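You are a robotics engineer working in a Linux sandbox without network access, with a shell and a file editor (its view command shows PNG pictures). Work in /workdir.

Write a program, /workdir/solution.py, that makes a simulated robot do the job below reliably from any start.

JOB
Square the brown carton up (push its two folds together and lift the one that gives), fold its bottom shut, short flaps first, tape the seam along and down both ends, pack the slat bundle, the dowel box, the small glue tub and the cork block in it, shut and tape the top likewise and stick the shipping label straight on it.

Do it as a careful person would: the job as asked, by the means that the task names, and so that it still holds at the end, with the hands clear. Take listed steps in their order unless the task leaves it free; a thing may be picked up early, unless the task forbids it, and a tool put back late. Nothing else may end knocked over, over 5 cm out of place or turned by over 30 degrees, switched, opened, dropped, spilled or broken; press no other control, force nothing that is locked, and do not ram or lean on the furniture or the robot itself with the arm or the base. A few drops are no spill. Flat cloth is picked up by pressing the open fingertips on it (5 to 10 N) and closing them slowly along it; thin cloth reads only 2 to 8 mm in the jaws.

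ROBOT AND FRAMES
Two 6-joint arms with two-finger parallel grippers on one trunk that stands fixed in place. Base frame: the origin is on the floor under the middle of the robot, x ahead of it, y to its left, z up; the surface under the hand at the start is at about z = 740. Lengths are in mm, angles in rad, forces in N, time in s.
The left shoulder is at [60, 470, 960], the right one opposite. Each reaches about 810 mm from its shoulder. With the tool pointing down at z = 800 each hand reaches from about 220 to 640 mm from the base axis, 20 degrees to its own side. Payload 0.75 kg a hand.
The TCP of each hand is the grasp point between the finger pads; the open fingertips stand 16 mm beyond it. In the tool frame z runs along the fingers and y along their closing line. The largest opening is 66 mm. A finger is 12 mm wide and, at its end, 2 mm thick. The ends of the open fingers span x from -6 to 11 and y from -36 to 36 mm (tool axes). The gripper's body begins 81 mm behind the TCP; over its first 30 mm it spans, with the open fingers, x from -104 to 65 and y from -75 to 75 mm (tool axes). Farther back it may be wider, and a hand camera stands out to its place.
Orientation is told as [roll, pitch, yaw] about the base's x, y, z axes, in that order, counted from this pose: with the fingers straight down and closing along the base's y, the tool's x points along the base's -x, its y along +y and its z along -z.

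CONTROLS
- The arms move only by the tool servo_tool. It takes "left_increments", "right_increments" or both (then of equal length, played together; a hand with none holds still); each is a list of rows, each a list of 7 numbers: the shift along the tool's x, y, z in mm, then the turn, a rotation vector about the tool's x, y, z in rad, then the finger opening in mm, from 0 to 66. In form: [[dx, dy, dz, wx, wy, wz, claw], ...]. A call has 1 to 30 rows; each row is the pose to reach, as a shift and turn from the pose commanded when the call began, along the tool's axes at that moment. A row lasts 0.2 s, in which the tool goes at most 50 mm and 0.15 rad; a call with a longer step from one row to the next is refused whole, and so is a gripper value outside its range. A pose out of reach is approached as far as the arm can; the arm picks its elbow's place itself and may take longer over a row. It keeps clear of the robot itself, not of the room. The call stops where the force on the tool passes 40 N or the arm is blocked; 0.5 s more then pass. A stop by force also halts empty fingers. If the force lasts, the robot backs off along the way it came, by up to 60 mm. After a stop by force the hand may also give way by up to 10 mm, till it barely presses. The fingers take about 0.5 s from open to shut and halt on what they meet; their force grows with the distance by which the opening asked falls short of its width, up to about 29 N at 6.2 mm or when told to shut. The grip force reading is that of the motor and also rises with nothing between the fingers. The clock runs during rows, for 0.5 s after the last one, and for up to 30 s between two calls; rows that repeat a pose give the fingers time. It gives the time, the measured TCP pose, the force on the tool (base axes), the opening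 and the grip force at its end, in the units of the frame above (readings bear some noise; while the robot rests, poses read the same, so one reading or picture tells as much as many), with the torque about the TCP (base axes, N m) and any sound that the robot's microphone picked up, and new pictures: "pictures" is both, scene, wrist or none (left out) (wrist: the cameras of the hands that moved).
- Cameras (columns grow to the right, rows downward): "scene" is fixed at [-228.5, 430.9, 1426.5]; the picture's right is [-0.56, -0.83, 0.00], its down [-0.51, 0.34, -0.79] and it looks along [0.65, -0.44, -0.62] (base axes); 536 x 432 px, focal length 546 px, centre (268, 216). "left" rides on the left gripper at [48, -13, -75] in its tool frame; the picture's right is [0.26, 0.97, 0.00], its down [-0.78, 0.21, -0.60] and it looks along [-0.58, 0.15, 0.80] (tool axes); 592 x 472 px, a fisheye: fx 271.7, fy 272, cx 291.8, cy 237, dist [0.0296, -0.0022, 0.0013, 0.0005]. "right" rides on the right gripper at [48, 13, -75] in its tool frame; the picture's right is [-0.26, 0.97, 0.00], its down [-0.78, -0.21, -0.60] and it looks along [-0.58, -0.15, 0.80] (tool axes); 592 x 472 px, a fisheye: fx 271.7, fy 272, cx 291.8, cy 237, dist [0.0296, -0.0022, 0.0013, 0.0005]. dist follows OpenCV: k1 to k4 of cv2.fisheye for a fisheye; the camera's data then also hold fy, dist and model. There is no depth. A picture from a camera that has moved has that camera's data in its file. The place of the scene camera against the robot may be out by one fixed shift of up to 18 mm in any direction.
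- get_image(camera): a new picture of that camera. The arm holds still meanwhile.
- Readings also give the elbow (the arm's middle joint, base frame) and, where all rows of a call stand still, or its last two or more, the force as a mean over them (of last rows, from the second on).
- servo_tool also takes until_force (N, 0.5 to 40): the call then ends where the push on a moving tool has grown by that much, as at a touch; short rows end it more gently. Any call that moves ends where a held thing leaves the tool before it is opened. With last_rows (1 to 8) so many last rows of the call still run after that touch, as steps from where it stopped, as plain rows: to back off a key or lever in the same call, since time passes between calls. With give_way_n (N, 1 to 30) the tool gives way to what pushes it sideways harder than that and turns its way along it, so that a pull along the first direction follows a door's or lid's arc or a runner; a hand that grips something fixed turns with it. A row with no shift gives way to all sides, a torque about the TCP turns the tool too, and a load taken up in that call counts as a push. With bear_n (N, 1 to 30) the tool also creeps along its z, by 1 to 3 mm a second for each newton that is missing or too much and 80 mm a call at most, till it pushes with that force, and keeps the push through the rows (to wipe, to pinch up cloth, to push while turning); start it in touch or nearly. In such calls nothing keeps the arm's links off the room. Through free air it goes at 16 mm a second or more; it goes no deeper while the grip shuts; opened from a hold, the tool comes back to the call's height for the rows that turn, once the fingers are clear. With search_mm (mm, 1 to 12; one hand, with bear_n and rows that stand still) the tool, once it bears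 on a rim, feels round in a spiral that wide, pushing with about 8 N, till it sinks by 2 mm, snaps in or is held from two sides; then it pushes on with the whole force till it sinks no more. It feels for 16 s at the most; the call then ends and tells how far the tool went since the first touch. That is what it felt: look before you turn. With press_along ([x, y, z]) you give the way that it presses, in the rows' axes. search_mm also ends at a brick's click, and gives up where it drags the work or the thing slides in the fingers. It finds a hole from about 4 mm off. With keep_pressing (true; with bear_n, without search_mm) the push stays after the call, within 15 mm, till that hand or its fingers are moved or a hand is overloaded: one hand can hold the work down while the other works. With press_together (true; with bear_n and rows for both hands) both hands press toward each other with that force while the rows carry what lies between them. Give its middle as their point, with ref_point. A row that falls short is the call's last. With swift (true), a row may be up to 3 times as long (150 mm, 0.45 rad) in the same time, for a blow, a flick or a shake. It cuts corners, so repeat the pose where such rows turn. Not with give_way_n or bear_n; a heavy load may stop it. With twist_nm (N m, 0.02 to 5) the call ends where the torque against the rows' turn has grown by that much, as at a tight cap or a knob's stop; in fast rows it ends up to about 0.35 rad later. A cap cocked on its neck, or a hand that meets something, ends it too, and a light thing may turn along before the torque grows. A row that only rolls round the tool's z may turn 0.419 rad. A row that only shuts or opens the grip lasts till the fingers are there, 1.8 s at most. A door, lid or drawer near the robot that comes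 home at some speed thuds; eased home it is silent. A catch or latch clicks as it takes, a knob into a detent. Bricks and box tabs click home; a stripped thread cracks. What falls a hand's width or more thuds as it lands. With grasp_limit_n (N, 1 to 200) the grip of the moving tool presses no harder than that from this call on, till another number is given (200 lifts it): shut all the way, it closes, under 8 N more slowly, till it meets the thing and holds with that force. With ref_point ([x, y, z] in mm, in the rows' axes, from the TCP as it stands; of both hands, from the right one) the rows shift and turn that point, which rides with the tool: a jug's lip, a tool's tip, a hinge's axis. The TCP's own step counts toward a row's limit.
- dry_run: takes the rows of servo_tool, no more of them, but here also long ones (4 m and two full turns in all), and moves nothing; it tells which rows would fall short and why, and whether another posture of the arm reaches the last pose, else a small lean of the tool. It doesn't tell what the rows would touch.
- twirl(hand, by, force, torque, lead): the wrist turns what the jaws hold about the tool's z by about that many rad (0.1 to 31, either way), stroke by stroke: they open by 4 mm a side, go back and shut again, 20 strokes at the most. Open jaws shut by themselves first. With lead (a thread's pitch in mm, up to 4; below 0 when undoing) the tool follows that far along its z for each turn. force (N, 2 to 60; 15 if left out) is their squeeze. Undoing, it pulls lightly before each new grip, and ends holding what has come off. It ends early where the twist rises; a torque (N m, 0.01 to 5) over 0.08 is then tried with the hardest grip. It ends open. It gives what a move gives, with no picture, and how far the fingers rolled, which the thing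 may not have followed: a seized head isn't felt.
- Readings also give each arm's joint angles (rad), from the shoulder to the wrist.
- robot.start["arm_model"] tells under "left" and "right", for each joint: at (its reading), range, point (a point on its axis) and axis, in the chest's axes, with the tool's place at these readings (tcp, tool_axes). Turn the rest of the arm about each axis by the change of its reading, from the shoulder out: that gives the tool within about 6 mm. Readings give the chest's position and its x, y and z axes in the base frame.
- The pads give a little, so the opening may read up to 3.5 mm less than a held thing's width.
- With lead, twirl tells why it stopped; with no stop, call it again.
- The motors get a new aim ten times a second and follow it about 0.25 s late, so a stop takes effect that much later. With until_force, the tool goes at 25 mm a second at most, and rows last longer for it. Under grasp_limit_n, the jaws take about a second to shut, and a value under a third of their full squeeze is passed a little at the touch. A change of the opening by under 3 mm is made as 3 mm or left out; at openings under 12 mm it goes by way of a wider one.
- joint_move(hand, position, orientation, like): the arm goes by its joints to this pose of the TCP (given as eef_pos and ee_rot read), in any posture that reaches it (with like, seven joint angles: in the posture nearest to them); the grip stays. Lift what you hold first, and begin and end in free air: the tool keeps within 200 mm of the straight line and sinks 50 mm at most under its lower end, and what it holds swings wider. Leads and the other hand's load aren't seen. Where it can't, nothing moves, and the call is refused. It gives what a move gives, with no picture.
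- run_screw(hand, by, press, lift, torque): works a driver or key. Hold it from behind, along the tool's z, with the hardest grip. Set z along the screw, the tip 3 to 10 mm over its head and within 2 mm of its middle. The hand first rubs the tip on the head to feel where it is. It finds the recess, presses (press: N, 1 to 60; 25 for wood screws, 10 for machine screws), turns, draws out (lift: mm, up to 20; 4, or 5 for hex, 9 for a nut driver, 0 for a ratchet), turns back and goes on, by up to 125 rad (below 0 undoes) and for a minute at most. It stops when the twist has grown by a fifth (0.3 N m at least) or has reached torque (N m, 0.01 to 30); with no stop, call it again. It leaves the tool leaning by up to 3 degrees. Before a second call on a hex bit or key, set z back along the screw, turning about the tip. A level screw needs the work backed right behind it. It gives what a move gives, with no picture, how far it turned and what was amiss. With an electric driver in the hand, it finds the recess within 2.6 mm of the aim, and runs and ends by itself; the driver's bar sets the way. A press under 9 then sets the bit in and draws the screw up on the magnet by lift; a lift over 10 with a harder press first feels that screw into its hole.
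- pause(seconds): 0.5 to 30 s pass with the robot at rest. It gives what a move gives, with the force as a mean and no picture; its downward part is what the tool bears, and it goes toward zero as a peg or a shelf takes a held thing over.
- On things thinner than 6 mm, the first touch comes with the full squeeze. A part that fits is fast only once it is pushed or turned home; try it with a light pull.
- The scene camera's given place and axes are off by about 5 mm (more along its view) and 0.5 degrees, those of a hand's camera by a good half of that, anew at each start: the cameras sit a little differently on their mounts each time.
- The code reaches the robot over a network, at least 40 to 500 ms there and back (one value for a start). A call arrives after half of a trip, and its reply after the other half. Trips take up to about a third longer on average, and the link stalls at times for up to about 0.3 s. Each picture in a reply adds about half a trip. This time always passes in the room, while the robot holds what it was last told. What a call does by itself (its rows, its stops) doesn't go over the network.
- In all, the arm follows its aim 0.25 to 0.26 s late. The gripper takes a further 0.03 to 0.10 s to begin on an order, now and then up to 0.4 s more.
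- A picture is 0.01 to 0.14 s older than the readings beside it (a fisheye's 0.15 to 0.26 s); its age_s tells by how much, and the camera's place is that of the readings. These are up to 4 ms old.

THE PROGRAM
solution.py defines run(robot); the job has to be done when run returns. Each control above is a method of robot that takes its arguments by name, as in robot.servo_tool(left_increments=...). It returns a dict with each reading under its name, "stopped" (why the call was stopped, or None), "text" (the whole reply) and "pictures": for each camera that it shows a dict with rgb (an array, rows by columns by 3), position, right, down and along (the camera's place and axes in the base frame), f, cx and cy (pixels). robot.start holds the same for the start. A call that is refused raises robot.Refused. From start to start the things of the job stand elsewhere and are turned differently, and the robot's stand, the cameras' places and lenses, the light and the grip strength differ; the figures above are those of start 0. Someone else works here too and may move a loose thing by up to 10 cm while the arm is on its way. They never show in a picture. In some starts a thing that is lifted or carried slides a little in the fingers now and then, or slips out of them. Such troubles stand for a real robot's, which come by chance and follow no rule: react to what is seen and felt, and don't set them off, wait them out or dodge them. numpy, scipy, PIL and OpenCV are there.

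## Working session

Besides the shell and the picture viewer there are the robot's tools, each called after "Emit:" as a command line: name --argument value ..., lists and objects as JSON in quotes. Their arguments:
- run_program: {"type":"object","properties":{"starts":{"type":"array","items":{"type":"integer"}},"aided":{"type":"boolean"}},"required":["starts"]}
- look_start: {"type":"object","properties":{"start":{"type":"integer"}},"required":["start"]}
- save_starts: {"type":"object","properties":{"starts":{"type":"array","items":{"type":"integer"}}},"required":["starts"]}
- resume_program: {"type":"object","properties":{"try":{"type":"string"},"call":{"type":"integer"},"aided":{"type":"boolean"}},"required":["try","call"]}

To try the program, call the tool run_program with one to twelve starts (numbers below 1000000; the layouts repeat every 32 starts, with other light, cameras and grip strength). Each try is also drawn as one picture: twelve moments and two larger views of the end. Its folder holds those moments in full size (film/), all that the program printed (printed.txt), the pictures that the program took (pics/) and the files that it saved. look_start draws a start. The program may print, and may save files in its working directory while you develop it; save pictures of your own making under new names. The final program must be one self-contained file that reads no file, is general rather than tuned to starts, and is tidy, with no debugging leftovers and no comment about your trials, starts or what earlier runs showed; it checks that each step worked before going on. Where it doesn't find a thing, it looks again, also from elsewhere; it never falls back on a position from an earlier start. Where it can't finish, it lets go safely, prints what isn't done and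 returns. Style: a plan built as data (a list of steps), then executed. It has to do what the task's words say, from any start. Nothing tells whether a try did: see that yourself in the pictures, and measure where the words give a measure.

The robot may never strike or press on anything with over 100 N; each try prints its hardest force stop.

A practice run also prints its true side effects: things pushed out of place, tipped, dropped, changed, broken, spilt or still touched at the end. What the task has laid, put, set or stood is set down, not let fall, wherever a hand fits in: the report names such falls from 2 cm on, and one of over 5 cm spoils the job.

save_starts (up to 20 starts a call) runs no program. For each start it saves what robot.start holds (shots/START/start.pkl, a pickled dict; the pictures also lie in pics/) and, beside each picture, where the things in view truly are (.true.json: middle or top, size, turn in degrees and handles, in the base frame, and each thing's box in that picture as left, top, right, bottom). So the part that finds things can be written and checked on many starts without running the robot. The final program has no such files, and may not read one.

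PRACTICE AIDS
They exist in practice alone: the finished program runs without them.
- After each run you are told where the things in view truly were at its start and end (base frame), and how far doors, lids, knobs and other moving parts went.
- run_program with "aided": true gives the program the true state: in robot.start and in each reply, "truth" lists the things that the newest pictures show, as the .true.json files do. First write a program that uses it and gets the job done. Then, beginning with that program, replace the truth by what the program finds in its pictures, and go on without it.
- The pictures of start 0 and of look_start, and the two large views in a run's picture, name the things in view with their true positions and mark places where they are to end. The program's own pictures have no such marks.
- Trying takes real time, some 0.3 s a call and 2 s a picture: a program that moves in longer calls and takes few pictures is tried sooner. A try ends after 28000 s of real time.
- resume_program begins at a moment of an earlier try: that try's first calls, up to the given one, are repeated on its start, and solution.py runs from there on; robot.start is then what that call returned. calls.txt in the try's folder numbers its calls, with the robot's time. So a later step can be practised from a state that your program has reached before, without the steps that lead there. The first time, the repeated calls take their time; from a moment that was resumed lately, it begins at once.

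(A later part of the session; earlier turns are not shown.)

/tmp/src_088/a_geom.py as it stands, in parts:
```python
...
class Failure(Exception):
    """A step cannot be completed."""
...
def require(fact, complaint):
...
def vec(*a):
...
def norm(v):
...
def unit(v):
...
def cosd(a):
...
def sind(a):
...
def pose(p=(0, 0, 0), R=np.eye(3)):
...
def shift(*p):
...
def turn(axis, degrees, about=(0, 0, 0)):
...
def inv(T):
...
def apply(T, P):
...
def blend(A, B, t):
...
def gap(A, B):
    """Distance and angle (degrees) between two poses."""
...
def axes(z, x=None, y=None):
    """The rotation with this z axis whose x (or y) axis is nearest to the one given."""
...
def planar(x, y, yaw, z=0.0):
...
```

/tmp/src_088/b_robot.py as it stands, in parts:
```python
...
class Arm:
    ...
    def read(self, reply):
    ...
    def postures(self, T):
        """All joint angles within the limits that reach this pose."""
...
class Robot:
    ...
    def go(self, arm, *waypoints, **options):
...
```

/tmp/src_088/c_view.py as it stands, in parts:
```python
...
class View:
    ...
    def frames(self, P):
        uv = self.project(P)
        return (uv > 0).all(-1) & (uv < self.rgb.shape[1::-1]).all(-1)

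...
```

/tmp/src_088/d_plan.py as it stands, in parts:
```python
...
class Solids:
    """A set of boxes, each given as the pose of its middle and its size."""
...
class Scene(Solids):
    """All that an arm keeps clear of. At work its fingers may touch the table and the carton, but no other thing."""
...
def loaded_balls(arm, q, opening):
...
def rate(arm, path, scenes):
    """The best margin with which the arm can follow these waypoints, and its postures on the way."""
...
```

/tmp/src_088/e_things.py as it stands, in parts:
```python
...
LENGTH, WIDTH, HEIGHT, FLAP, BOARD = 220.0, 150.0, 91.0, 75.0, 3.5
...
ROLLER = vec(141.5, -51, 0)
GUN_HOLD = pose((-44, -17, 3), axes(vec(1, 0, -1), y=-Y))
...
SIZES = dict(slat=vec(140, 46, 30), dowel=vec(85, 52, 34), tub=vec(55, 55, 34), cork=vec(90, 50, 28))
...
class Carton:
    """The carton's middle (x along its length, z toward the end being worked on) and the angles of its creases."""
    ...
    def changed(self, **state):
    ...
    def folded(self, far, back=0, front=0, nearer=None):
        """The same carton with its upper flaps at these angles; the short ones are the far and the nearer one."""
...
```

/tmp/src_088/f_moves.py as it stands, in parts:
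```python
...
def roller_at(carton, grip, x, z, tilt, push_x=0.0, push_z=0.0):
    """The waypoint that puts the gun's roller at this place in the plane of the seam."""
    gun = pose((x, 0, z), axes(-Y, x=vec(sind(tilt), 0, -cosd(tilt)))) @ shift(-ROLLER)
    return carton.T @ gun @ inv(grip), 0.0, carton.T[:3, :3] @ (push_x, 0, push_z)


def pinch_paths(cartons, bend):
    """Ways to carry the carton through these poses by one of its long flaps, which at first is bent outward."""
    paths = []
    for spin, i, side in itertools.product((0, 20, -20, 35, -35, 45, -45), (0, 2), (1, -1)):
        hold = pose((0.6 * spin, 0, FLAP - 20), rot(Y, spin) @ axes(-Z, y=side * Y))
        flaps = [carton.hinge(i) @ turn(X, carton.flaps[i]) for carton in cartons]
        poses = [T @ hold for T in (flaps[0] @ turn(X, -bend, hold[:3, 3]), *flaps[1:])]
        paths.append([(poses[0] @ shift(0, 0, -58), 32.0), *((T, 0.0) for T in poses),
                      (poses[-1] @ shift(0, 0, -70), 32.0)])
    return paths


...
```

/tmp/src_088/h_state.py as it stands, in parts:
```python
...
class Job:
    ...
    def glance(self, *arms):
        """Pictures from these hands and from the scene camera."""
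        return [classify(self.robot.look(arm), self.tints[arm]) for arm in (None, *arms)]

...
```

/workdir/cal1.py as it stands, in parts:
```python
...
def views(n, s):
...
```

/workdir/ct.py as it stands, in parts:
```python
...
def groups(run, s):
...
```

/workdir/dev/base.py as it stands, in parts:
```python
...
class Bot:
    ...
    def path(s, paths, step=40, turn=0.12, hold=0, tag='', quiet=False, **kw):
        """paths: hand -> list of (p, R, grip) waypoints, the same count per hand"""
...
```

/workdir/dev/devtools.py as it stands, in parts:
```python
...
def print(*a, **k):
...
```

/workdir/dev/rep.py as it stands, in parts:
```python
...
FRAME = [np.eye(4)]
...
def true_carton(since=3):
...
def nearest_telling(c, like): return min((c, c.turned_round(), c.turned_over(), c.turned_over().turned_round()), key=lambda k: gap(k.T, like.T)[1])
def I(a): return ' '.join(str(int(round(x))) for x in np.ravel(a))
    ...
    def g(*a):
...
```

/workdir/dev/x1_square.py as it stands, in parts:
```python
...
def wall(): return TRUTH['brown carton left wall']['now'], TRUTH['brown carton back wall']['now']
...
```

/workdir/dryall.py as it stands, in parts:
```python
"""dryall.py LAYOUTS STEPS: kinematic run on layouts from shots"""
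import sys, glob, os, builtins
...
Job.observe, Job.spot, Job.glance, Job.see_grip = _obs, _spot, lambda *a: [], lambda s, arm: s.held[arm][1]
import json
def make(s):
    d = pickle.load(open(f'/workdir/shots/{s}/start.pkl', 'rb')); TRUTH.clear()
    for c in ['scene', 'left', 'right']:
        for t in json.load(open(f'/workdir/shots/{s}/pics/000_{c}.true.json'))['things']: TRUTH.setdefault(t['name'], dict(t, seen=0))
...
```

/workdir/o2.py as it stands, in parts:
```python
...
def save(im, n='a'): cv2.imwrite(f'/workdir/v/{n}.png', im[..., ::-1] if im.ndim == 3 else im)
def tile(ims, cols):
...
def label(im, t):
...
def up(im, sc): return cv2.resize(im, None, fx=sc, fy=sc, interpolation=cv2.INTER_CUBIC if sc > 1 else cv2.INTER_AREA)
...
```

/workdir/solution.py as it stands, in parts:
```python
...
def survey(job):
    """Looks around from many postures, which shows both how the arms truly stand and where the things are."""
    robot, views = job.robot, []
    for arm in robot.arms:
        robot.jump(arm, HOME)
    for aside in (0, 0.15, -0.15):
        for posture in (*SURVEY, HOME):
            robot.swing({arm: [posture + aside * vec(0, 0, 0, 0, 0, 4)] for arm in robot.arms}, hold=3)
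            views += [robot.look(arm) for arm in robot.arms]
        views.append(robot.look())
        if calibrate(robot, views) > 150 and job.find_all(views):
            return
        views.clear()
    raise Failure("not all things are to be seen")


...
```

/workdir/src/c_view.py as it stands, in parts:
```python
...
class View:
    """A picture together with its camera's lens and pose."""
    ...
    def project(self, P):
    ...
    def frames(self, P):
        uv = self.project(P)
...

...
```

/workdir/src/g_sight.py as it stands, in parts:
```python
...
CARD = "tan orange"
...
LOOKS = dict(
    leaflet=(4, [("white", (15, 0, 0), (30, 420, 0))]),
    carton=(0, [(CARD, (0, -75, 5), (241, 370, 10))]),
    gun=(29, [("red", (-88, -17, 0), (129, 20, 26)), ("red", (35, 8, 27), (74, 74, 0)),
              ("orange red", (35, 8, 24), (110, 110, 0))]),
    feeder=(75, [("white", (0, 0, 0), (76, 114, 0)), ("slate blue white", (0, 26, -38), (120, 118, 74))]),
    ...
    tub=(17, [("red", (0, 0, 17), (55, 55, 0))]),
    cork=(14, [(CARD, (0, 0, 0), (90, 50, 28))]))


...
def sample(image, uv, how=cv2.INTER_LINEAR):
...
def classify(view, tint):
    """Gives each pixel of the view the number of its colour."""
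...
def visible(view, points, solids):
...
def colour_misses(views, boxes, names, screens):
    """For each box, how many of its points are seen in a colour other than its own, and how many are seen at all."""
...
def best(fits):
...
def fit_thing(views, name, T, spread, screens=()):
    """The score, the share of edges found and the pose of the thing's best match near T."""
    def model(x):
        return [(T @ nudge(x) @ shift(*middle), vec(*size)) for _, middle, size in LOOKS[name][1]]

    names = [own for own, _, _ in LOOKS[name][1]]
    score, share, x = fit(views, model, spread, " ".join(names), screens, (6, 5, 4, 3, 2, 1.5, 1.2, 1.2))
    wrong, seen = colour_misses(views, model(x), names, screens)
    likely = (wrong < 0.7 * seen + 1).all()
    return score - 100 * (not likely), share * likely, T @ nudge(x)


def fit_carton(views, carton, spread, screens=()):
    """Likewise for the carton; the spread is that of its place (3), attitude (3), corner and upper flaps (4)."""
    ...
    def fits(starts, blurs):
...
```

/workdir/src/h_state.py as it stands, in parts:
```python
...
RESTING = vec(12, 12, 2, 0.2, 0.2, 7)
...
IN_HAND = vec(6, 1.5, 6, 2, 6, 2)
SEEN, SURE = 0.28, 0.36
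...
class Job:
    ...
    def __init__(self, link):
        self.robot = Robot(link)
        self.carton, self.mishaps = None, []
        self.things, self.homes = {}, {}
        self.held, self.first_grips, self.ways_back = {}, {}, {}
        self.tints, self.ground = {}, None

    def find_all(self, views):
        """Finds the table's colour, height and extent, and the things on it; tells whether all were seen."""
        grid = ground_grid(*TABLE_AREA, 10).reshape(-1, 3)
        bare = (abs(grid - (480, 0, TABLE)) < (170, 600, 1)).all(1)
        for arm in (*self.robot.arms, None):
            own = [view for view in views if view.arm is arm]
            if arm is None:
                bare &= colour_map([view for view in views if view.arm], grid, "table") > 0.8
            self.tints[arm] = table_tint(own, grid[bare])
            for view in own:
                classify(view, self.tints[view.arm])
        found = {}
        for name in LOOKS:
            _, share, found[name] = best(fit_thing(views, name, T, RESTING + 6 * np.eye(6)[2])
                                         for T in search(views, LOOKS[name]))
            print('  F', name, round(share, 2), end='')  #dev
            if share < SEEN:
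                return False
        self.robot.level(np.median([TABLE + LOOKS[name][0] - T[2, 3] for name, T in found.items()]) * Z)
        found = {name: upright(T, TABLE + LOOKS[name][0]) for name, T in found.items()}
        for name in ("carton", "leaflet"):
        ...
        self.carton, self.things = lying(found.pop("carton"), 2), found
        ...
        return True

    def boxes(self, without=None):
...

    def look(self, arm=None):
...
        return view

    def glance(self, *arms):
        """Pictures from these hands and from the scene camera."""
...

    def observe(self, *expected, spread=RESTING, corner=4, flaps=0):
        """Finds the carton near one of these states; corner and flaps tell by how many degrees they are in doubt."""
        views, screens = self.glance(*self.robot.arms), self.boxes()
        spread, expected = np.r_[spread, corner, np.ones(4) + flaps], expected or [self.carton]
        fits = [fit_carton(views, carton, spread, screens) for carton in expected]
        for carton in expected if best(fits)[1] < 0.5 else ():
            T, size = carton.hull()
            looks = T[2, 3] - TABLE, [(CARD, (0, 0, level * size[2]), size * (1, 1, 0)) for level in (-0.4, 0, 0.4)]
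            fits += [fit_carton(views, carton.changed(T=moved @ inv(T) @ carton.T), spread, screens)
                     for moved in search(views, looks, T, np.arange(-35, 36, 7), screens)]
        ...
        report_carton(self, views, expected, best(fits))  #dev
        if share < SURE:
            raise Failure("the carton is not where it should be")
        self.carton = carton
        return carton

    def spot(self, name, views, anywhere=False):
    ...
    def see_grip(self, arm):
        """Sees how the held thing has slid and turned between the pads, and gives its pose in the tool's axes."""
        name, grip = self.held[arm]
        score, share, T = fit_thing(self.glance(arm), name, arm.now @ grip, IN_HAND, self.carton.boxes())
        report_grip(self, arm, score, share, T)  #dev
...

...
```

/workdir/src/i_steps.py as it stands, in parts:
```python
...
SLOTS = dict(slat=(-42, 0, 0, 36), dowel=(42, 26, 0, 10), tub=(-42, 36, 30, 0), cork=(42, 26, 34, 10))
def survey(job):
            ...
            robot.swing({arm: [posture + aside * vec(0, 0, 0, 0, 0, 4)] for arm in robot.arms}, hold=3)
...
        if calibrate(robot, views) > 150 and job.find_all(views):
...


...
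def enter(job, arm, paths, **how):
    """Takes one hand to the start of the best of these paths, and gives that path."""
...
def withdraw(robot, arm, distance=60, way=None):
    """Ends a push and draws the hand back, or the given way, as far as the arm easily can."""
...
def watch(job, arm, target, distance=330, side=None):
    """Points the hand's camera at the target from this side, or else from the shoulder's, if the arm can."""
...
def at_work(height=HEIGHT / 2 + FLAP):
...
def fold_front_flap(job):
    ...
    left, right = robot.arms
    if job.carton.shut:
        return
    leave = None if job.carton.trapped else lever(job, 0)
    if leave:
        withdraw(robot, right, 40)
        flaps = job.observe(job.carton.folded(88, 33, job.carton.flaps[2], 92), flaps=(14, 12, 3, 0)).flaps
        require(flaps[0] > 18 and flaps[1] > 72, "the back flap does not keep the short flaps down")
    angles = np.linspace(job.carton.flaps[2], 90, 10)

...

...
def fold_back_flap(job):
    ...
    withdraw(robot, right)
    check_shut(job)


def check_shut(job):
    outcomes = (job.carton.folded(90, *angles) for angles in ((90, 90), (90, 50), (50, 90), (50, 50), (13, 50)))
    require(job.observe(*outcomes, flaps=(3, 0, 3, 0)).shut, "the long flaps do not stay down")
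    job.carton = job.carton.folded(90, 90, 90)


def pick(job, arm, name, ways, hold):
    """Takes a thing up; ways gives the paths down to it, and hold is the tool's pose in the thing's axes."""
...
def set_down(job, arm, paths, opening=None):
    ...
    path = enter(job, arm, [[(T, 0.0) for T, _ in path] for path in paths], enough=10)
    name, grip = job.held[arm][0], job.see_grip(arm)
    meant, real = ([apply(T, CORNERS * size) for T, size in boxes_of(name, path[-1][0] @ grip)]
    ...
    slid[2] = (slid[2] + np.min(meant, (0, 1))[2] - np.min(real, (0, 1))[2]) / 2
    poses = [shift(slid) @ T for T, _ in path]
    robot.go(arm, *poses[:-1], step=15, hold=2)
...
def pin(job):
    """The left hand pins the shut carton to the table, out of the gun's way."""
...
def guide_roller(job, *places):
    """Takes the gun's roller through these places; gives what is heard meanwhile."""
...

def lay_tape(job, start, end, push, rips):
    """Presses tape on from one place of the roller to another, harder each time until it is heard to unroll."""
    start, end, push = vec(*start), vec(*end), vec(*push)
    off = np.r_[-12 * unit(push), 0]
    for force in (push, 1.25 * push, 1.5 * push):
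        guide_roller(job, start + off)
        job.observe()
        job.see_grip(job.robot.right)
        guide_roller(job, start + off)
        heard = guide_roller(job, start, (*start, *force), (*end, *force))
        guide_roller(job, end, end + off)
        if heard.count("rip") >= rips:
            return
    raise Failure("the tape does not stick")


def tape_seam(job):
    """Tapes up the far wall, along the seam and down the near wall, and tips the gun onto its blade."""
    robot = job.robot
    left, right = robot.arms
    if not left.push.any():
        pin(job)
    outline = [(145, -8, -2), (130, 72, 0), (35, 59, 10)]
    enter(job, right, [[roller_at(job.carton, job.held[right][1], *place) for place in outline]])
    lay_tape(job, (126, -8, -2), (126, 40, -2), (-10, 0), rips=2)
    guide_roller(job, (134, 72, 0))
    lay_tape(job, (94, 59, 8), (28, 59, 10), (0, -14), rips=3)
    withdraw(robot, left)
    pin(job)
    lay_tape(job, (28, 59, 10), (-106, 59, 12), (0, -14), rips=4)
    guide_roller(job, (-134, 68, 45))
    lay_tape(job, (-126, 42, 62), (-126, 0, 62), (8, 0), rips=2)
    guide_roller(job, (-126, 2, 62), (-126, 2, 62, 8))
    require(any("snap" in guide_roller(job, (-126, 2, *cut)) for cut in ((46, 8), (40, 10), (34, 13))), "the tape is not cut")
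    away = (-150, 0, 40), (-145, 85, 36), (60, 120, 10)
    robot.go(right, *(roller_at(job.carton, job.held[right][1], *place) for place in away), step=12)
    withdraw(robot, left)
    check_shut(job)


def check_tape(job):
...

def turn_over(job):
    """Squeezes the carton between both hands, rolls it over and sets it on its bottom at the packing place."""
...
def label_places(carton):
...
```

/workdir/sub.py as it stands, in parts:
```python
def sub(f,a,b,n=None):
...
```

View /workdir/v/a.png

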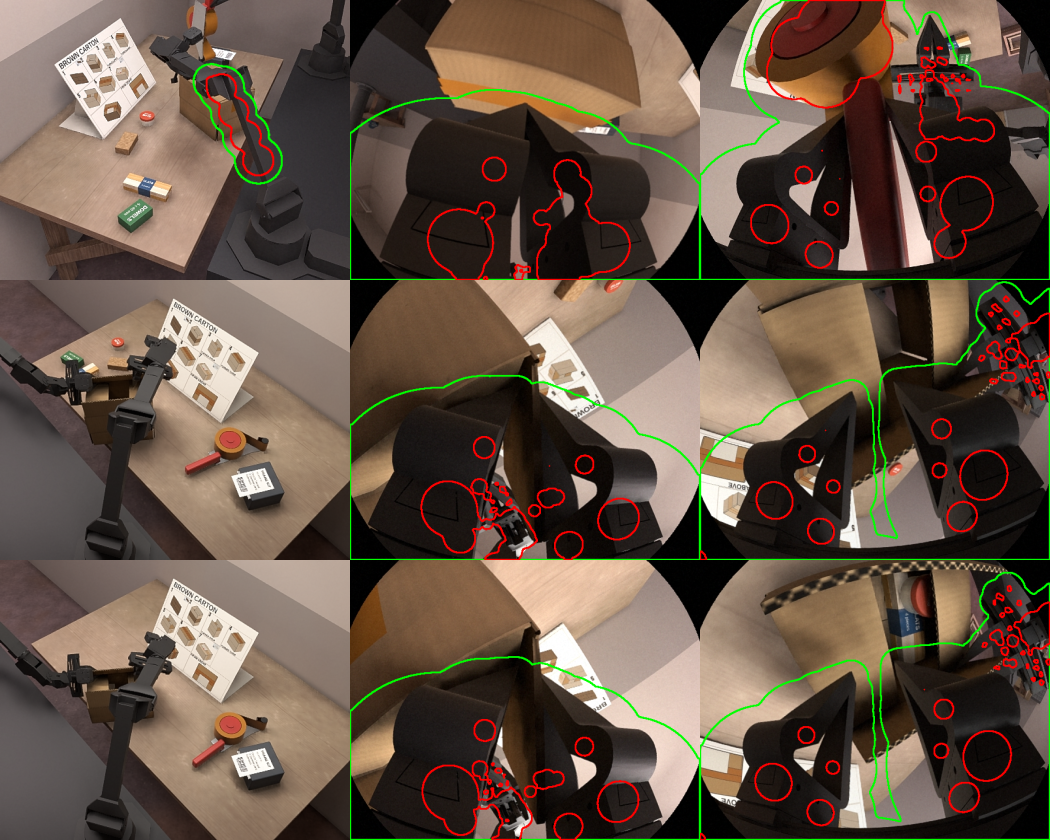

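```bash
cd /workdir && cat > /tmp/e.py <<'E'
from sub import *
sub('src/c_view.py', "        return (uv > 0).all(-1) & (uv < self.rgb.shape[1::-1]).all(-1)", "        return (uv > 3).all(-1) & (uv + 4 < self.rgb.shape[1::-1]).all(-1) & (norm(uv - self.centre) < 1.15 * self.focal[0])")
sub('src/h_state.py', '''        return [classify(self.robot.look(arm), self.tints[arm]) for arm in (None, *arms)]''', '''        return [classify(self.look(arm), self.tints[arm]) for arm in (None, *arms)]''')
sub('src/h_state.py', '''    def glance(self''', '''    def look(self, arm=None):
        view = self.robot.look(arm)
        view.robot_balls = np.concatenate([loaded_balls(arm, arm.joints + arm.offset, arm.width) for arm in self.robot.arms])
        return view

    def glance(self''')
sub('src/i_steps.py', "views += [robot.look(arm) for arm in robot.arms]\n        views.append(robot.look())", "views += [job.look(arm) for arm in robot.arms]\n        views.append(job.look())")
E
./py /tmp/e.py
cat > pt3.py <<'E'
"""pt3.py RUN STARTS : refit the logged carton observations, compare with truth"""
from ct import *
TRUTH = {}; DEV = {}; exec(open('/workdir/dev/rep.py').read())
if os.environ.get('OLD'): View.past_robot = lambda s, P: np.zeros(len(P))
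R = []
for s in eval(sys.argv[2]):
    for n, d, f in groups(int(sys.argv[1]), s):
        vs = f(); TRUTH.clear(); TRUTH.update(vs[-1].truth); FRAME[0] = d['frame']; ex = [Carton(**e) for e in d['expected']]
        t = nearest_telling(true_carton(2), ex[0]); step = vs[0].step
        fl = d.get('flaps', (14, 12, 3, 0) if ex[0].flaps[0] == 33 else (3, 25, 3, 25) if ex[0].flaps[3] == 55 else (3, 3, 8, 10) if ex[0].flaps[3] == 68 else (3, 0, 3, 0) if step in ('fold_front_flap', 'fold_back_flap', 'tape_seam') and len(ex) > 1 else 40 if step == 'start_afresh' else 0)
        sp = d.get('spread', np.r_[RESTING, 4, np.ones(4) + fl])
        fs = [fit_carton(vs, e, sp) for e in ex]; sc, sh, c = best(fs); g = gap(c.T, t.T); df = (c.flaps - t.flaps)[:4]; free = sp[7:] > 1
        R.append((sh, *g, abs(c.corner - t.corner)))
        if abs(df * free).max() > 7 or g[0] > 5 or sh < .42 or (len(ex) > 1 and os.environ.get('M')): print(s, n, step[:12], round(sh, 2), I(g), '|', I(df), '|', I([x[0] for x in fs]))
R = np.array(R); print(len(R), 'share min/10/50', np.percentile(R[:, 0], (0, 10, 50)), 'err mean', R[:, 1:].mean(0), 'max', R[:, 1:].max(0))
E
export OMP_NUM_THREADS=1 OPENBLAS_NUM_THREADS=1; (M=1 OLD=1 ./py pt3.py 85 '[0,8,9,15]' > /tmp/a.txt 2>&1 &  M=1 ./py pt3.py 85 '[0,8,9,15]' > /tmp/b.txt 2>&1; wait); cat /tmp/a.txt; echo; cat /tmp/b.txt
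```

```text
0 65 square_up 0.5 1 0 | 0 0 0 -1 | 148 51
0 86 start_afresh 0.58 1 0 | 2 1 2 1 | -418 -387 -193 -387 -446 333
0 132 square_up 0.52 0 0 | 0 -1 0 0 | 141 40
8 63 square_up 0.51 2 0 | 0 0 -1 0 | 145 61
8 73 square_up 0.6 2 1 | -1 1 0 1 | 270 -171 -249 225 262 -403
8 103 fold_short_f 0.57 5 0 | 1 0 -1 0 | 318
8 138 fold_front_f 0.7 2 0 | 0 0 -1 -3 | 168 70
8 150 fold_back_fl 0.63 2 0 | 0 0 0 0 | 190 133 111 176 116
8 226 tape_seam 0.54 3 1 | -7 0 4 0 | 119 117 111 104 105
8 270 turn_over 0.61 2 0 | 1 -1 -2 0 | 229 -235
9 118 square_up 0.46 1 0 | 0 0 -1 0 | 64 -32
9 128 square_up 0.51 1 0 | 0 1 0 0 | 102 -375 -344 -342 -146 -312
9 194 fold_front_f 0.63 1 1 | 1 0 -2 0 | 105 74
9 206 fold_back_fl 0.59 1 1 | 2 0 3 1 | 64 40 -52 6 -14
9 283 tape_seam 0.56 1 0 | -7 0 0 0 | 98 90 79 65 44
9 323 turn_over 0.76 1 1 | 0 1 0 2 | 305 -71
9 523 fold_front_f 0.51 8 6 | 4 -18 2 1 | -8
9 537 fold_front_f 0.57 1 2 | 1 -1 -1 0 | 38 8
9 549 fold_back_fl 0.61 2 0 | 2 0 0 0 | 52 22 18 31 -82
9 628 tape_seam 0.58 1 0 | -7 0 0 0 | 91 82 70 69 39
15 93 square_up 0.48 2 0 | 0 0 -1 -1 | 88 58
15 103 square_up 0.56 3 1 | 0 1 -1 0 | 195 -202 -209 -196 180 -446
15 168 fold_front_f 0.67 1 0 | -3 0 -1 -1 | 156 119
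15 181 fold_back_fl 0.73 1 0 | 0 0 -1 0 | 285 183 170 130 161
15 263 tape_seam 0.59 2 1 | -41 0 1 0 | 80 63 85 72 56
15 375 tape_seam 0.59 1 1 | -41 0 0 0 | 80 46 84 62 33
112 share min/10/50 [0.42 0.5  0.59] err mean [1.95 0.56 0.56] max [7.67 5.68 4.49]

0 65 square_up 0.5 1 0 | 0 0 0 -1 | 154 49
0 86 start_afresh 0.58 1 0 | 2 2 2 1 | -414 -385 -196 -384 -443 334
0 132 square_up 0.55 0 0 | 0 -1 0 0 | 165 36
8 63 square_up 0.51 2 0 | 0 0 -1 0 | 145 62
8 73 square_up 0.62 2 0 | -1 1 0 1 | 281 -174 -254 234 264 -401
8 103 fold_short_f 0.57 5 0 | 1 0 -1 0 | 341
8 138 fold_front_f 0.71 2 0 | 1 0 -1 -3 | 176 80
8 150 fold_back_fl 0.68 1 0 | -1 0 -1 0 | 237 136 119 137 115
8 226 tape_seam 0.58 3 1 | -3 0 -1 0 | 151 142 123 117 121
8 270 turn_over 0.66 2 0 | 1 -1 -2 0 | 288 -236
9 105 square_up 0.42 2 0 | 0 1 0 0 | 80
9 118 square_up 0.48 1 0 | 0 1 -1 0 | 87 -6
9 128 square_up 0.52 2 0 | 0 1 0 0 | 109 -378 -339 -335 -130 -234
9 177 fold_front_f 0.56 1 1 | 1 -14 1 1 | 68
9 194 fold_front_f 0.64 1 1 | 1 0 -2 0 | 109 95
9 206 fold_back_fl 0.67 1 1 | 2 0 0 0 | 123 52 15 3 -10
9 283 tape_seam 0.59 1 0 | 0 0 2 0 | 122 121 98 92 62
9 323 turn_over 0.78 1 1 | 0 1 0 2 | 359 -199
9 523 fold_front_f 0.54 5 4 | 3 -9 0 1 | 1
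9 537 fold_front_f 0.6 1 1 | 0 0 -2 0 | 66 33
9 549 fold_back_fl 0.63 2 0 | 0 0 0 0 | 63 26 66 35 -82
9 628 tape_seam 0.59 1 1 | -2 0 -1 0 | 101 93 78 78 48
15 93 square_up 0.49 2 0 | 0 0 -1 0 | 99 59
15 103 square_up 0.54 1 1 | 0 0 0 0 | 162 -213 -210 -183 160 -367
15 168 fold_front_f 0.71 1 0 | -2 0 -1 -1 | 177 134
15 181 fold_back_fl 0.77 1 0 | 0 0 -1 0 | 316 188 176 180 178
15 263 tape_seam 0.57 2 0 | -4 0 -2 0 | 84 63 78 55 44
15 277 start_afresh 0.59 1 1 | -8 -5 0 -7 | 312
15 340 tape_seam 0.56 7 1 | -3 -8 1 -3 | 97
15 375 tape_seam 0.61 1 1 | -5 0 1 0 | 100 70 91 58 32
112 share min/10/50 [0.42 0.52 0.61] err mean [1.99 0.52 0.57] max [6.71 3.55 4.06]
```

```bash
cd /workdir
grep -H " 0.00 " runs/085_start*/out.txt | cut -c1-150; cat > /tmp/t4.py <<'E'
from ct import *
ims = []
for l in os.popen('grep -H " 0.00 " /workdir/runs/085_start*/out.txt'):
    s = int(l.split('start')[1].split('/')[0]); n = int(l.split('#')[1].split()[0]); name = l.split('#')[1].split()[1]
    tints = next(iter(groups(85, s)), (0, None))[1]; vs = groups.views
    for c in (n - 1, n):
        v = vs[c]; t = v.truth[dict(slat='slat bundle', tub='small glue tub', gun='red tape gun')[name]]; uv = v.project(t['centre']); r = 50 if v.arm is None else 150
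        ims.append(label(cv2.resize(cv2.getRectSubPix(v.rgb, (2 * r, 2 * r), tuple(map(float, uv))), (260, 260)), f'{s} {c} {name}'))
save(tile(ims, 4))
E
rm -f v/a.png; ./py /tmp/t4.py
```

```text
runs/085_start5/out.txt:  G#66 slat -66 0.00 d 1 -1 -1 r [-0.   1.7 -0.9] w45.3 true 0 0 1
runs/085_start9/out.txt:  L#389 tub 0 0.00 635 298 757 y-172 e 0 0 0 y-0
```

View /workdir/v/a.png

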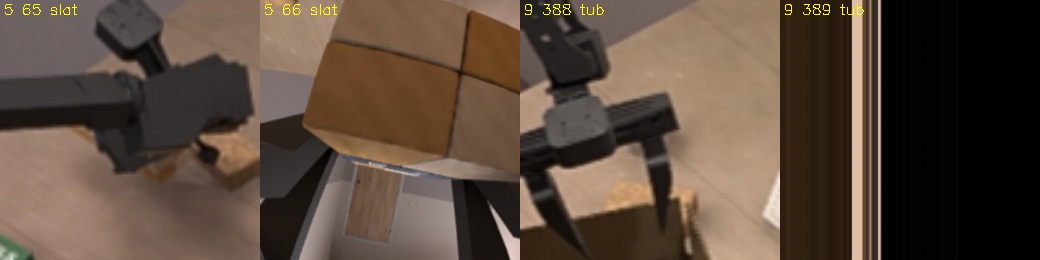

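```bash
cd /workdir && for s in 9 8; do grep -h "G#.*gun\|  s \|down\|CK.*\(tape\|take_gun\)" runs/085_start$s/out.txt | sed 's/  */ /g' | cut -c1-110 | awk '/^ s/ && !/rip|snap/ {next} {print}' | head -48; echo; done
```

```text
 down 2 0 -1 | 0 -1 -2
 G#86 gun 91 0.74 d 1 2 -3 r [-0.2 4.7 1. ] w21.8 true 1 0 -2
 down -1 0 10 | 1 -1 4
CK 3.6 take_gun call 222 t=428
 G#230 gun 57 0.72 d -1 2 -5 r [0.5 2.7 0.7] w21.8 true -2 2 -3
 s 126 40 -2 -10 0 | -17 6 -1 22.2 rip, rip
 G#240 gun 72 0.77 d 1 3 -7 r [1.6 1.7 1.3] w21.8 true 0 2 -3
 s 28 59 10 0 -14 | 3 0 -7 21.8 rip, rip, rip
 G#259 gun 82 0.77 d 1 3 -7 r [1.6 2.2 1. ] w21.8 true 0 2 -3
 s -106 59 12 0 -14 | 3 -1 -3 21.8 rip, rip, rip rip
 G#272 gun 55 0.66 d 0 4 -6 r [ 0. 4.6 -2.2] w21.8 true 0 2 -3
 s -126 0 62 8 0 | 10 4 0 22.6 rip, rip
 s -126 2 46 8 | 14 5 -1 22.6 snap
CK 3.7 tape_seam call 283 t=534
 G#286 gun 87 0.72 d 0 1 -18 r [-0.7 15.1 0.8] w21.8 true -1 -1 -18
 down 2 -1 40 | 0 -3 2
CK 3.9 check_tape call 303 t=576
 down 0 -1 3 | 1 0 3
 down -1 -1 0 | 0 1 0
 down -1 -2 0 | -2 0 -2
 down 1 1 -2 | 0 0 2
CK 9.6 take_gun call 564 t=1009
 G#574 gun 63 0.70 d 1 1 -6 r [0.5 5.8 0.5] w21.8 true -1 1 -4
 s 126 40 -2 -10 0 | -20 5 -2 22.6 rip, snap, rip, rip
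 G#584 gun 76 0.73 d 2 2 -7 r [0.1 8.3 1.5] w21.8 true 1 2 -5
 s 28 59 10 0 -14 | 4 -2 -3 21.8 rip, rip, rip
 G#601 gun 83 0.74 d 2 2 -7 r [0.9 8.5 1.2] w21.8 true 1 2 -5
 s -106 59 12 0 -14 | 2 -3 -1 21.8 rip, rip, rip rip
 G#616 gun 67 0.70 d 1 3 -7 r [ 0.7 10.1 -1.7] w21.8 true 2 1 -5
 s -126 0 62 8 0 | 12 5 -1 22.6 rip, rip, snap, rip
 s -126 2 46 8 | 13 5 -3 22.6 snap
CK 9.7 tape_seam call 628 t=1118
 G#632 gun 85 0.72 d 5 0 -10 r [-2.3 11.3 -3.2] w22.6 true 4 -2 -9
 down -3 1 27 | 2 1 3
CK 9.9 check_tape call 648 t=1160
 G#730 gun 94 0.75 d 0 2 -4 r [-0.4 2.8 0.8] w21.8 true 0 0 -3
 down 0 0 8 | 1 0 1

CK 3.6 take_gun call 164 t=302
 G#173 gun 47 0.55 d -1 1 -1 r [-0.5 0.4 0.1] w21.8 true -1 0 -2
 s 126 40 -2 -10 0 | -14 6 1 22.1 rip, rip
 G#184 gun 42 0.55 d 1 3 -1 r [1.1 1.1 1.1] w21.8 true 0 2 -1
 s 28 59 10 0 -14 | 4 -1 -5 21.8 rip, rip, rip
 G#203 gun 52 0.59 d 1 2 -1 r [1.8 1.5 0.4] w21.8 true 0 1 -1
 s -106 59 12 0 -14 | 3 -3 -2 21.8 rip, rip, rip rip
 G#214 gun 31 0.48 d 0 3 -1 r [ 1. 2.9 -1.2] w21.8 true 0 1 -1
 s -126 0 62 8 0 | 9 2 0 22.1 rip, rip
 s -126 2 46 8 | 12 2 0 22.2 snap
CK 3.7 tape_seam call 226 t=415
 G#230 gun 110 0.76 d 2 1 -6 r [0.2 7.3 0.6] w21.8 true 1 1 -6
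 down -1 0 17 | 4 2 4
CK 3.9 check_tape call 248 t=453
 down -1 -1 -3 | 1 -1 3
```

```bash
cd /workdir && cat > /tmp/t5.py <<'E'
from o2 import *
for h, fl in ((120.5, [90] * 4 + [0] * 4), (47.5, [90] * 8)):
  for dy, yaw in ((0, 0), (14, -3), (-14, 3)):
    c = Carton(shift(0, dy, 0) @ at_work(h) @ turn(Z, yaw), 90, fl); sc = [Scene(c.boxes(), [])]; o = []
    for piv in (0, 10):
        g = inv(GUN_HOLD) @ turn(Y, piv, GUN_HOLD[:3, 3])
        for t in (-2, -8, -12, -16): o.append(round(max(-99, rate(RA, [roller_at(c, g, *p) for p in ((145, -8, t), (126, 40, t), (130, 72, 0), (35, 59, 10))], sc)[0])))
        o.append('/')
        for t in (62, 66, 70, 74): o.append(round(max(-99, rate(RA, [roller_at(c, g, *p) for p in ((35, 59, 10), (-106, 59, 12), (-134, 68, 45), (-138, 42, t), (-138, 0, t), (-126, 0, t), (-126, 2, 40))], sc)[0])))
        o.append('|')
    print(h, dy, *o)
for p in ((145, -8, -8), (35, 59, 10), (-106, 59, 12), (-138, 0, 68)): T = roller_at(c, inv(GUN_HOLD), *p)[0]; print(T[:3, 3].round(), RA.postures(T))
E
./py /tmp/t5.py
```

```text
120.5 0 40 41 41 41 / 39 39 39 39 | 44 45 42 38 / 41 39 33 25 |
120.5 14 41 41 41 42 / 40 39 31 23 | 46 46 45 42 / 20 13 -99 -99 |
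120.5 -14 40 41 41 41 / 39 39 39 38 | 43 43 38 32 / 55 53 51 43 |
47.5 0 26 26 26 26 / 24 12 -5 -22 | 43 43 43 43 / 34 17 -1 -19 |
47.5 14 27 27 27 27 / 24 12 -5 -22 | 44 44 44 44 / 15 3 -99 -99 |
47.5 -14 26 26 26 26 / 24 12 -5 -22 | 42 42 42 42 / 34 17 -1 -18 |
[ 568. -184.  958.] [array([ 0.33,  0.5 ,  1.4 ,  0.81,  0.84, -1.1 ]), array([ 0.33,  0.5 ,  1.4 , -2.33, -0.84,  2.04])]
[ 422. -100. 1035.] [array([ 0.77,  0.09,  1.75,  0.16,  0.51, -0.46]), array([ 0.77,  0.09,  1.75, -2.98, -0.51,  2.68])]
[ 294.  -26. 1035.] [array([ 1.18,  0.05,  1.8 , -0.47,  0.56,  0.35]), array([ 1.18,  0.05,  1.8 ,  2.67, -0.56, -2.79])]
[133.  67. 889.] [array([ 1.8 ,  0.8 ,  1.44, -1.4 ,  1.35,  0.91]), array([ 1.8 ,  0.8 ,  1.44,  1.74, -1.35, -2.23])]
```

```bash
cd /workdir && grep -h "  P " runs/085_start9/out.txt; cat > /tmp/t6.py <<'E'
from ct import *
g = list(groups(85, 9)); vs = groups.views
ims = [label(up(v.rgb, .55), f'{c} {v.step}') for c, v in vs.items() if c > 320 and v.arm and c - 1 not in vs]
save(tile(ims, 3))
E
rm -f v/a.png; ./py /tmp/t6.py
```

```text
  P slat True -45 -3 -28 yaw 91 tilt 0
  P dowel True 40 -24 -25 yaw 89 tilt 0
  P tub True -50 -37 4 yaw 75 tilt 0
  P cork True 42 -28 6 yaw 91 tilt 0
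  P label True 9 0 -17 yaw -1 tilt 28
  P label True 4 -37 45 yaw -90 tilt 0
```

View /workdir/v/a.png

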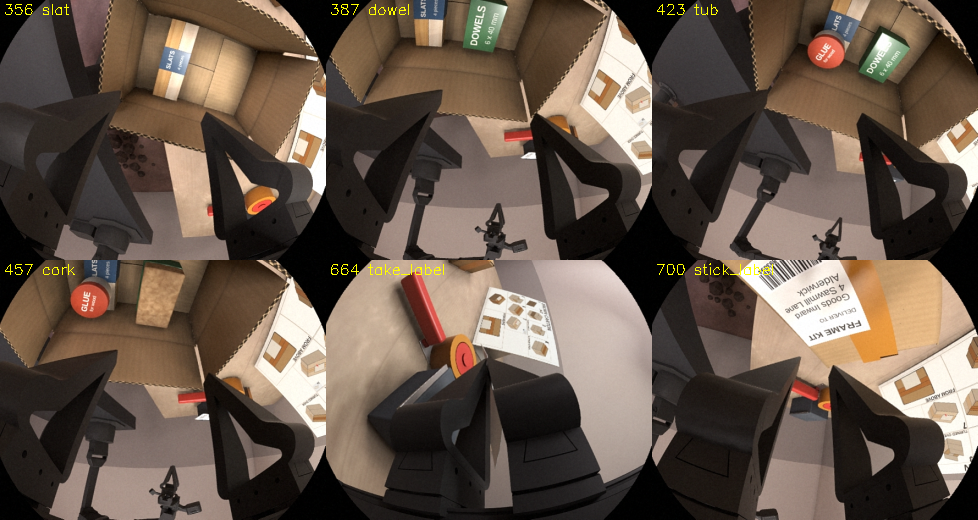

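```bash
cd /workdir && cat > /tmp/e.py <<'E'
from sub import *
G, H, I, F = 'src/g_sight.py', 'src/h_state.py', 'src/i_steps.py', 'src/f_moves.py'
sub(G, '''    cork=(14, [(CARD, (0, 0, 0), (90, 50, 28))]))
''', '''    cork=(14, [(CARD, (0, 0, 0), (90, 50, 28))]),
    label=(0, [("white", (0, 0, 0), (76, 114, 0))]))

# Places along and above the carton's middle that the tape has to cover: far wall, seam, near wall.
TAPE_TRACK = [(117, 8), (117, 32), *((x, 50) for x in np.linspace(93, -93, 7)), (-117, 32), (-117, 8)]
''')
sub(G, '''    wrong, seen = colour_misses(views, model(x), names, screens)
''', '''    steep = [view for view in views if unit(view.eye - T[:3, 3]) @ T[:3, 2] > 0.55]
    wrong, seen = colour_misses(steep, model(x), names, screens)
''')
open('/workdir/' + G, 'a').write('''

def tape_contrast(views, carton):
    """For each place of the tape's track, how much more orange it is than the card on either side of it."""
    points = apply(carton.T, [[(x, y, z) for y in (-54, -44, 44, 54, -10, 0, 10)] for x, z in TAPE_TRACK])
    contrast, solids = np.zeros(len(points)), Solids(carton.boxes())
    for view in views:
        uv = view.project(points)
        orange, shown = sample(view.shades, uv)[..., :2].sum(2), sample(view.colours, uv, cv2.INTER_NEAREST) > 0
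        shown &= visible(view, points.reshape(-1, 3), solids).reshape(shown.shape)
        for i in np.flatnonzero(shown[:, :4].any(1) & shown[:, 4:].any(1)):
            card, tape = (np.median(orange[i, side][shown[i, side]]) for side in (slice(4), slice(4, 7)))
            contrast[i] = max(contrast[i], tape - card)
    return contrast
''')
sub(H, "        for name in LOOKS:\n", "        for name in (\"leaflet\", \"carton\", \"gun\", \"feeder\", *SIZES):\n")
cut(H, '    def look(self', '    def observe', '''    def look(self, arm=None, balls=loaded_balls):
        view = self.robot.look(arm)
        view.robot_balls = np.concatenate([balls(one, one.joints + one.offset, one.width) for one in self.robot.arms])
        return view

    def glance(self, *arms, balls=loaded_balls):
        """Pictures from these hands and from the scene camera; balls tells what may be in their way."""
        return [classify(self.look(arm, balls), self.tints[arm]) for arm in (None, *arms)]

''')
sub(H, '''        """Finds the carton near one of these states; corner and flaps tell by how many degrees they are in doubt."""
''', '''        """Finds the carton near one of these states, of which the first is the likeliest.

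        Corner and flaps tell by how many degrees these angles are in doubt.
        """
''')
sub(H, '''        fits = [fit_carton(views, carton, spread, screens) for carton in expected]
''', '''
        def match(carton, T):
            score, share, found = fit_carton(views, carton.changed(T=T), spread, screens)
            return score + 15 * (carton is expected[0]), share, found

        fits = [match(carton, carton.T) for carton in expected]
''')
sub(H, "fits += [fit_carton(views, carton.changed(T=moved @ inv(T) @ carton.T), spread, screens)", "fits += [match(carton, moved @ inv(T) @ carton.T)")
sub(H, '''        if share < SURE:
            raise Failure("the carton is not where it should be")
        self.carton = carton
        return carton
''', '''        require(share > SURE, "the carton is not where it should be")
        self.carton = carton.folded(90, 90, 90) if carton.shut else carton
        return self.carton
''')
sub(H, "fit_thing(self.glance(arm), name, arm.now @ grip, IN_HAND, self.carton.boxes())", "fit_thing(views, name, arm.now @ grip, IN_HAND, self.carton.boxes())")
sub(H, '''        name, grip = self.held[arm]
        score''', '''        (name, grip), views = self.held[arm], self.glance(arm, balls=arm_balls)
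        score''')
sub(H, "        self.tints, self.ground = {}, None\n", "        self.tints, self.ground, self.bare = {}, None, None\n")
cut(F, '''    """The waypoint that puts the gun's roller''', '\n\ndef pinch_paths', '''    """The waypoint that puts the roller at this place in the seam's plane and undoes half of the gun's droop."""
    R = axes(-Y, x=vec(sind(tilt), 0, -cosd(tilt))) @ blend(GUN_HOLD, inv(grip), 0.5)[:3, :3]
    return carton.T @ pose((x, 0, z), R) @ shift(-apply(grip, ROLLER)), 0.0, carton.T[:3, :3] @ (push_x, 0, push_z)
''')
cut(I, "        flaps = job.observe(job.carton.folded(88, 33", "    angles = np.linspace(job.carton.flaps[2]", '''        outcomes = (job.carton.folded(far, back, job.carton.flaps[2], 92) for far, back in ((88, 33), (55, 25), (55, 5)))
        flaps = job.observe(*outcomes, flaps=(4, 3, 3, 0)).flaps
        require(flaps[0] > 18 and flaps[1] > 70, "the back flap does not keep the short flaps down")
''')
cut(I, '''    check_shut(job)


def check_shut''', 'def pick(', '''    outcomes = (job.carton.folded(90, *angles) for angles in ((90, 90), (90, 50), (50, 90), (50, 50), (13, 50)))
    require(job.observe(*outcomes, flaps=(3, 0, 3, 0)).shut, "the long flaps do not stay down")
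    job.bare = np.ones(len(TAPE_TRACK), bool)


''')
sub(I, '''    if job.carton.shut:
        return

    def ways(carton):
        return ({left: back_flap''', '''    if job.carton.shut:
        look_at_tape(job)
        return

    def ways(carton):
        return ({left: back_flap''')
cut(I, "    name, grip = job.held[arm][0], job.see_grip(arm)", "    poses = [shift(slid)", '''    slid = path[-1][0][:3, :3] @ (job.first_grips[arm] @ inv(job.see_grip(arm)))[:3, 3]
''')
cut(I, 'def lay_tape', 'def turn_over', '''def lay_tape(job, start, end, push, rips):
    """Presses tape on from one place of the roller to another, harder each time until it is heard to unroll."""
    start, end, push = vec(*start), vec(*end), vec(*push)
    off, heard = np.r_[-12 * unit(push), 0], ""
    for force in (push, 1.25 * push, 1.5 * push):
        guide_roller(job, start + off)
        job.observe()
        job.see_grip(job.robot.right)
        guide_roller(job, start + off)
        heard += guide_roller(job, start, (*start, *force), (*end, *force))
        guide_roller(job, end, end + off)
        if heard.count("rip") >= rips:
            break


def tape_seam(job):
    """Tapes up the far wall, along the seam and down the near wall, and tips the gun onto its blade."""
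    robot, bare = job.robot, job.bare
    left, right = robot.arms
    if not left.push.any():
        pin(job)
    outline = [(145, -8, -9), (130, 72, 0), (35, 59, 10)]
    enter(job, right, [[roller_at(job.carton, job.held[right][1], *place) for place in outline]])
    lay_tape(job, (126, -8, -9), (126, 40, -9), (-10, 0), bare[:2].sum())
    guide_roller(job, (134, 72, 0))
    lay_tape(job, (94, 59, 8), (28, 59, 10), (0, -14), bare[2:5].sum())
    withdraw(robot, left)
    pin(job)
    lay_tape(job, (28, 59, 10), (-106, 59, 12), (0, -14), bare[5:9].sum())
    guide_roller(job, (-134, 68, 45))
    lay_tape(job, (-126, 42, 67), (-126, 0, 67), (8, 0), bare[9:].sum())
    guide_roller(job, (-126, 2, 67), (-126, 2, 67, 8))
    cut = any("snap" in guide_roller(job, (-126, 2, tilt, force)) for tilt, force in ((46, 8), (40, 10), (34, 13)))
    away = (-150, 0, 40), (-145, 85, 36), (60, 120, 10)
    robot.go(right, *(roller_at(job.carton, job.held[right][1], *place) for place in away), step=12)
    withdraw(robot, left)
    require(cut or not bare.all(), "the tape is not cut")


def look_at_tape(job):
    """Looks at the seam from both ends and notes where it is still bare."""
    job.bare = True
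    for aside in (0, 0.6, -0.6):
        for arm, x in zip(job.robot.arms, (-1, 1)):
            watch(job, arm, apply(job.carton.T, (x * LENGTH / 2, 0, 30)), 260, job.carton.T[:3, :3] @ (x, aside, 0))
        carton = job.observe()
        contrast = tape_contrast(job.views, carton)
        print('  tape', I(contrast))  #dev
        job.bare &= contrast < 18
        if not job.bare.any():
            break


def check_tape(job):
    look_at_tape(job)
    require(not job.bare.any(), "the tape does not cover the whole seam")


''')
sub(H, '''        views, screens = self.glance(*self.robot.arms), self.boxes()
''', '''        views = self.views = self.glance(*self.robot.arms)
        screens = self.boxes()
''')
sub(H, "self.carton, self.mishaps = None, []", "self.carton, self.mishaps, self.views = None, [], []")
sub('dryall.py', "import json\n", "import json\ntape_contrast = lambda *a: np.ones(11) * 50\nfit_thing = lambda v, n, T, *a: (50, .7, T)\n")
E
./py /tmp/e.py
cat > /tmp/t7.py <<'E'
from ct import *
for s, calls in ((8, (150, 182, 201, 248)), (9, (206, 303, 549, 648)), (15, (181, 277))):
    for n, d, f in groups(85, s):
        if n in calls: print(s, n, tape_contrast(f(), Carton(**d['got'])).round())
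g = list(groups(85, 9)); vs = groups.views; tints = g[0][1]['tints']
for c, name in ((356, 'slat'), (387, 'dowel'), (423, 'tub'), (457, 'cork'), (700, 'label')):
    k = Carton(**[d for n, d, f in g if n < c][-1]['got']); v = classify(vs[c], tints['left'])
    for nm in ('slat', 'dowel', 'tub', 'cork', 'label'):
        T = label_places(k)[1] if nm == 'label' else k.T @ planar(SLOTS[nm][0], -SLOTS[nm][1], -90, BOARD * 1.5 - HEIGHT / 2 + SLOTS[nm][2] + SIZES[nm][2] / 2 - 2)
        sc, sh, F = fit_thing([v], nm, T, vec(8, 8, 4, 3, 3, 6), k.boxes() * (nm != 'label')); print(nm + '*' * (nm == name), round(sh, 2), (apply(inv(k.T), F[:3, 3]).round(), round(gap(F, T)[1])) if nm == name else '', end='; ')
    print()
E
./py /tmp/t7.py
```

```text
8 150 [ 0.  0. 10. 17.  2. 12.  7.  0.  8.  0.  0.]
8 182 [ 0.  0.  9. 12.  2. 13. 11.  7.  0.  0.  0.]
8 201 [ 0.  0. 30.  8. 40.  3.  0.  1.  0.  0.  0.]
8 248 [45. 47. 73. 72. 75. 73. 72. 68. 59. 92. 88.]
9 206 [ 0.  0.  0.  6.  9. 13.  3.  2. 13.  0.  2.]
9 303 [47. 57. 71. 69. 70. 70. 70. 70. 61. 82. 81.]
9 549 [ 5.  0.  0.  1.  0. 11.  6.  5. 20.  0. 63.]
9 648 [33. 34. 70. 70. 70. 71. 72. 71. 79. 73. 79.]
15 181 [ 0.  0. 12.  6.  7. 16.  5.  3.  5.  0.  1.]
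15 277 [ 7. 34. 79.  0. 76. 78. 76. 79. 80. 95. 96.]
slat* 0.67 (array([-43.,  -3., -27.]), 1); dowel 0.0 ; tub 0.0 ; cork 0.4 ; label 0.07 ; 
slat 0.67 ; dowel* 0.75 (array([ 41., -25., -26.]), 1); tub 0.0 ; cork 0.0 ; label 0.0 ; 
slat 0.45 ; dowel 0.71 ; tub* 0.74 (array([-49., -36.,   6.]), 1); cork 0.0 ; label 0.0 ; 
slat 0.56 ; dowel 0.0 ; tub 0.74 ; cork* 0.82 (array([ 44., -29.,   3.]), 1); label 0.0 ; 
slat 0.0 ; dowel 0.0 ; tub 0.0 ; cork 0.0 ; label* 0.72 (array([  5., -37.,  46.]), 0); 
```

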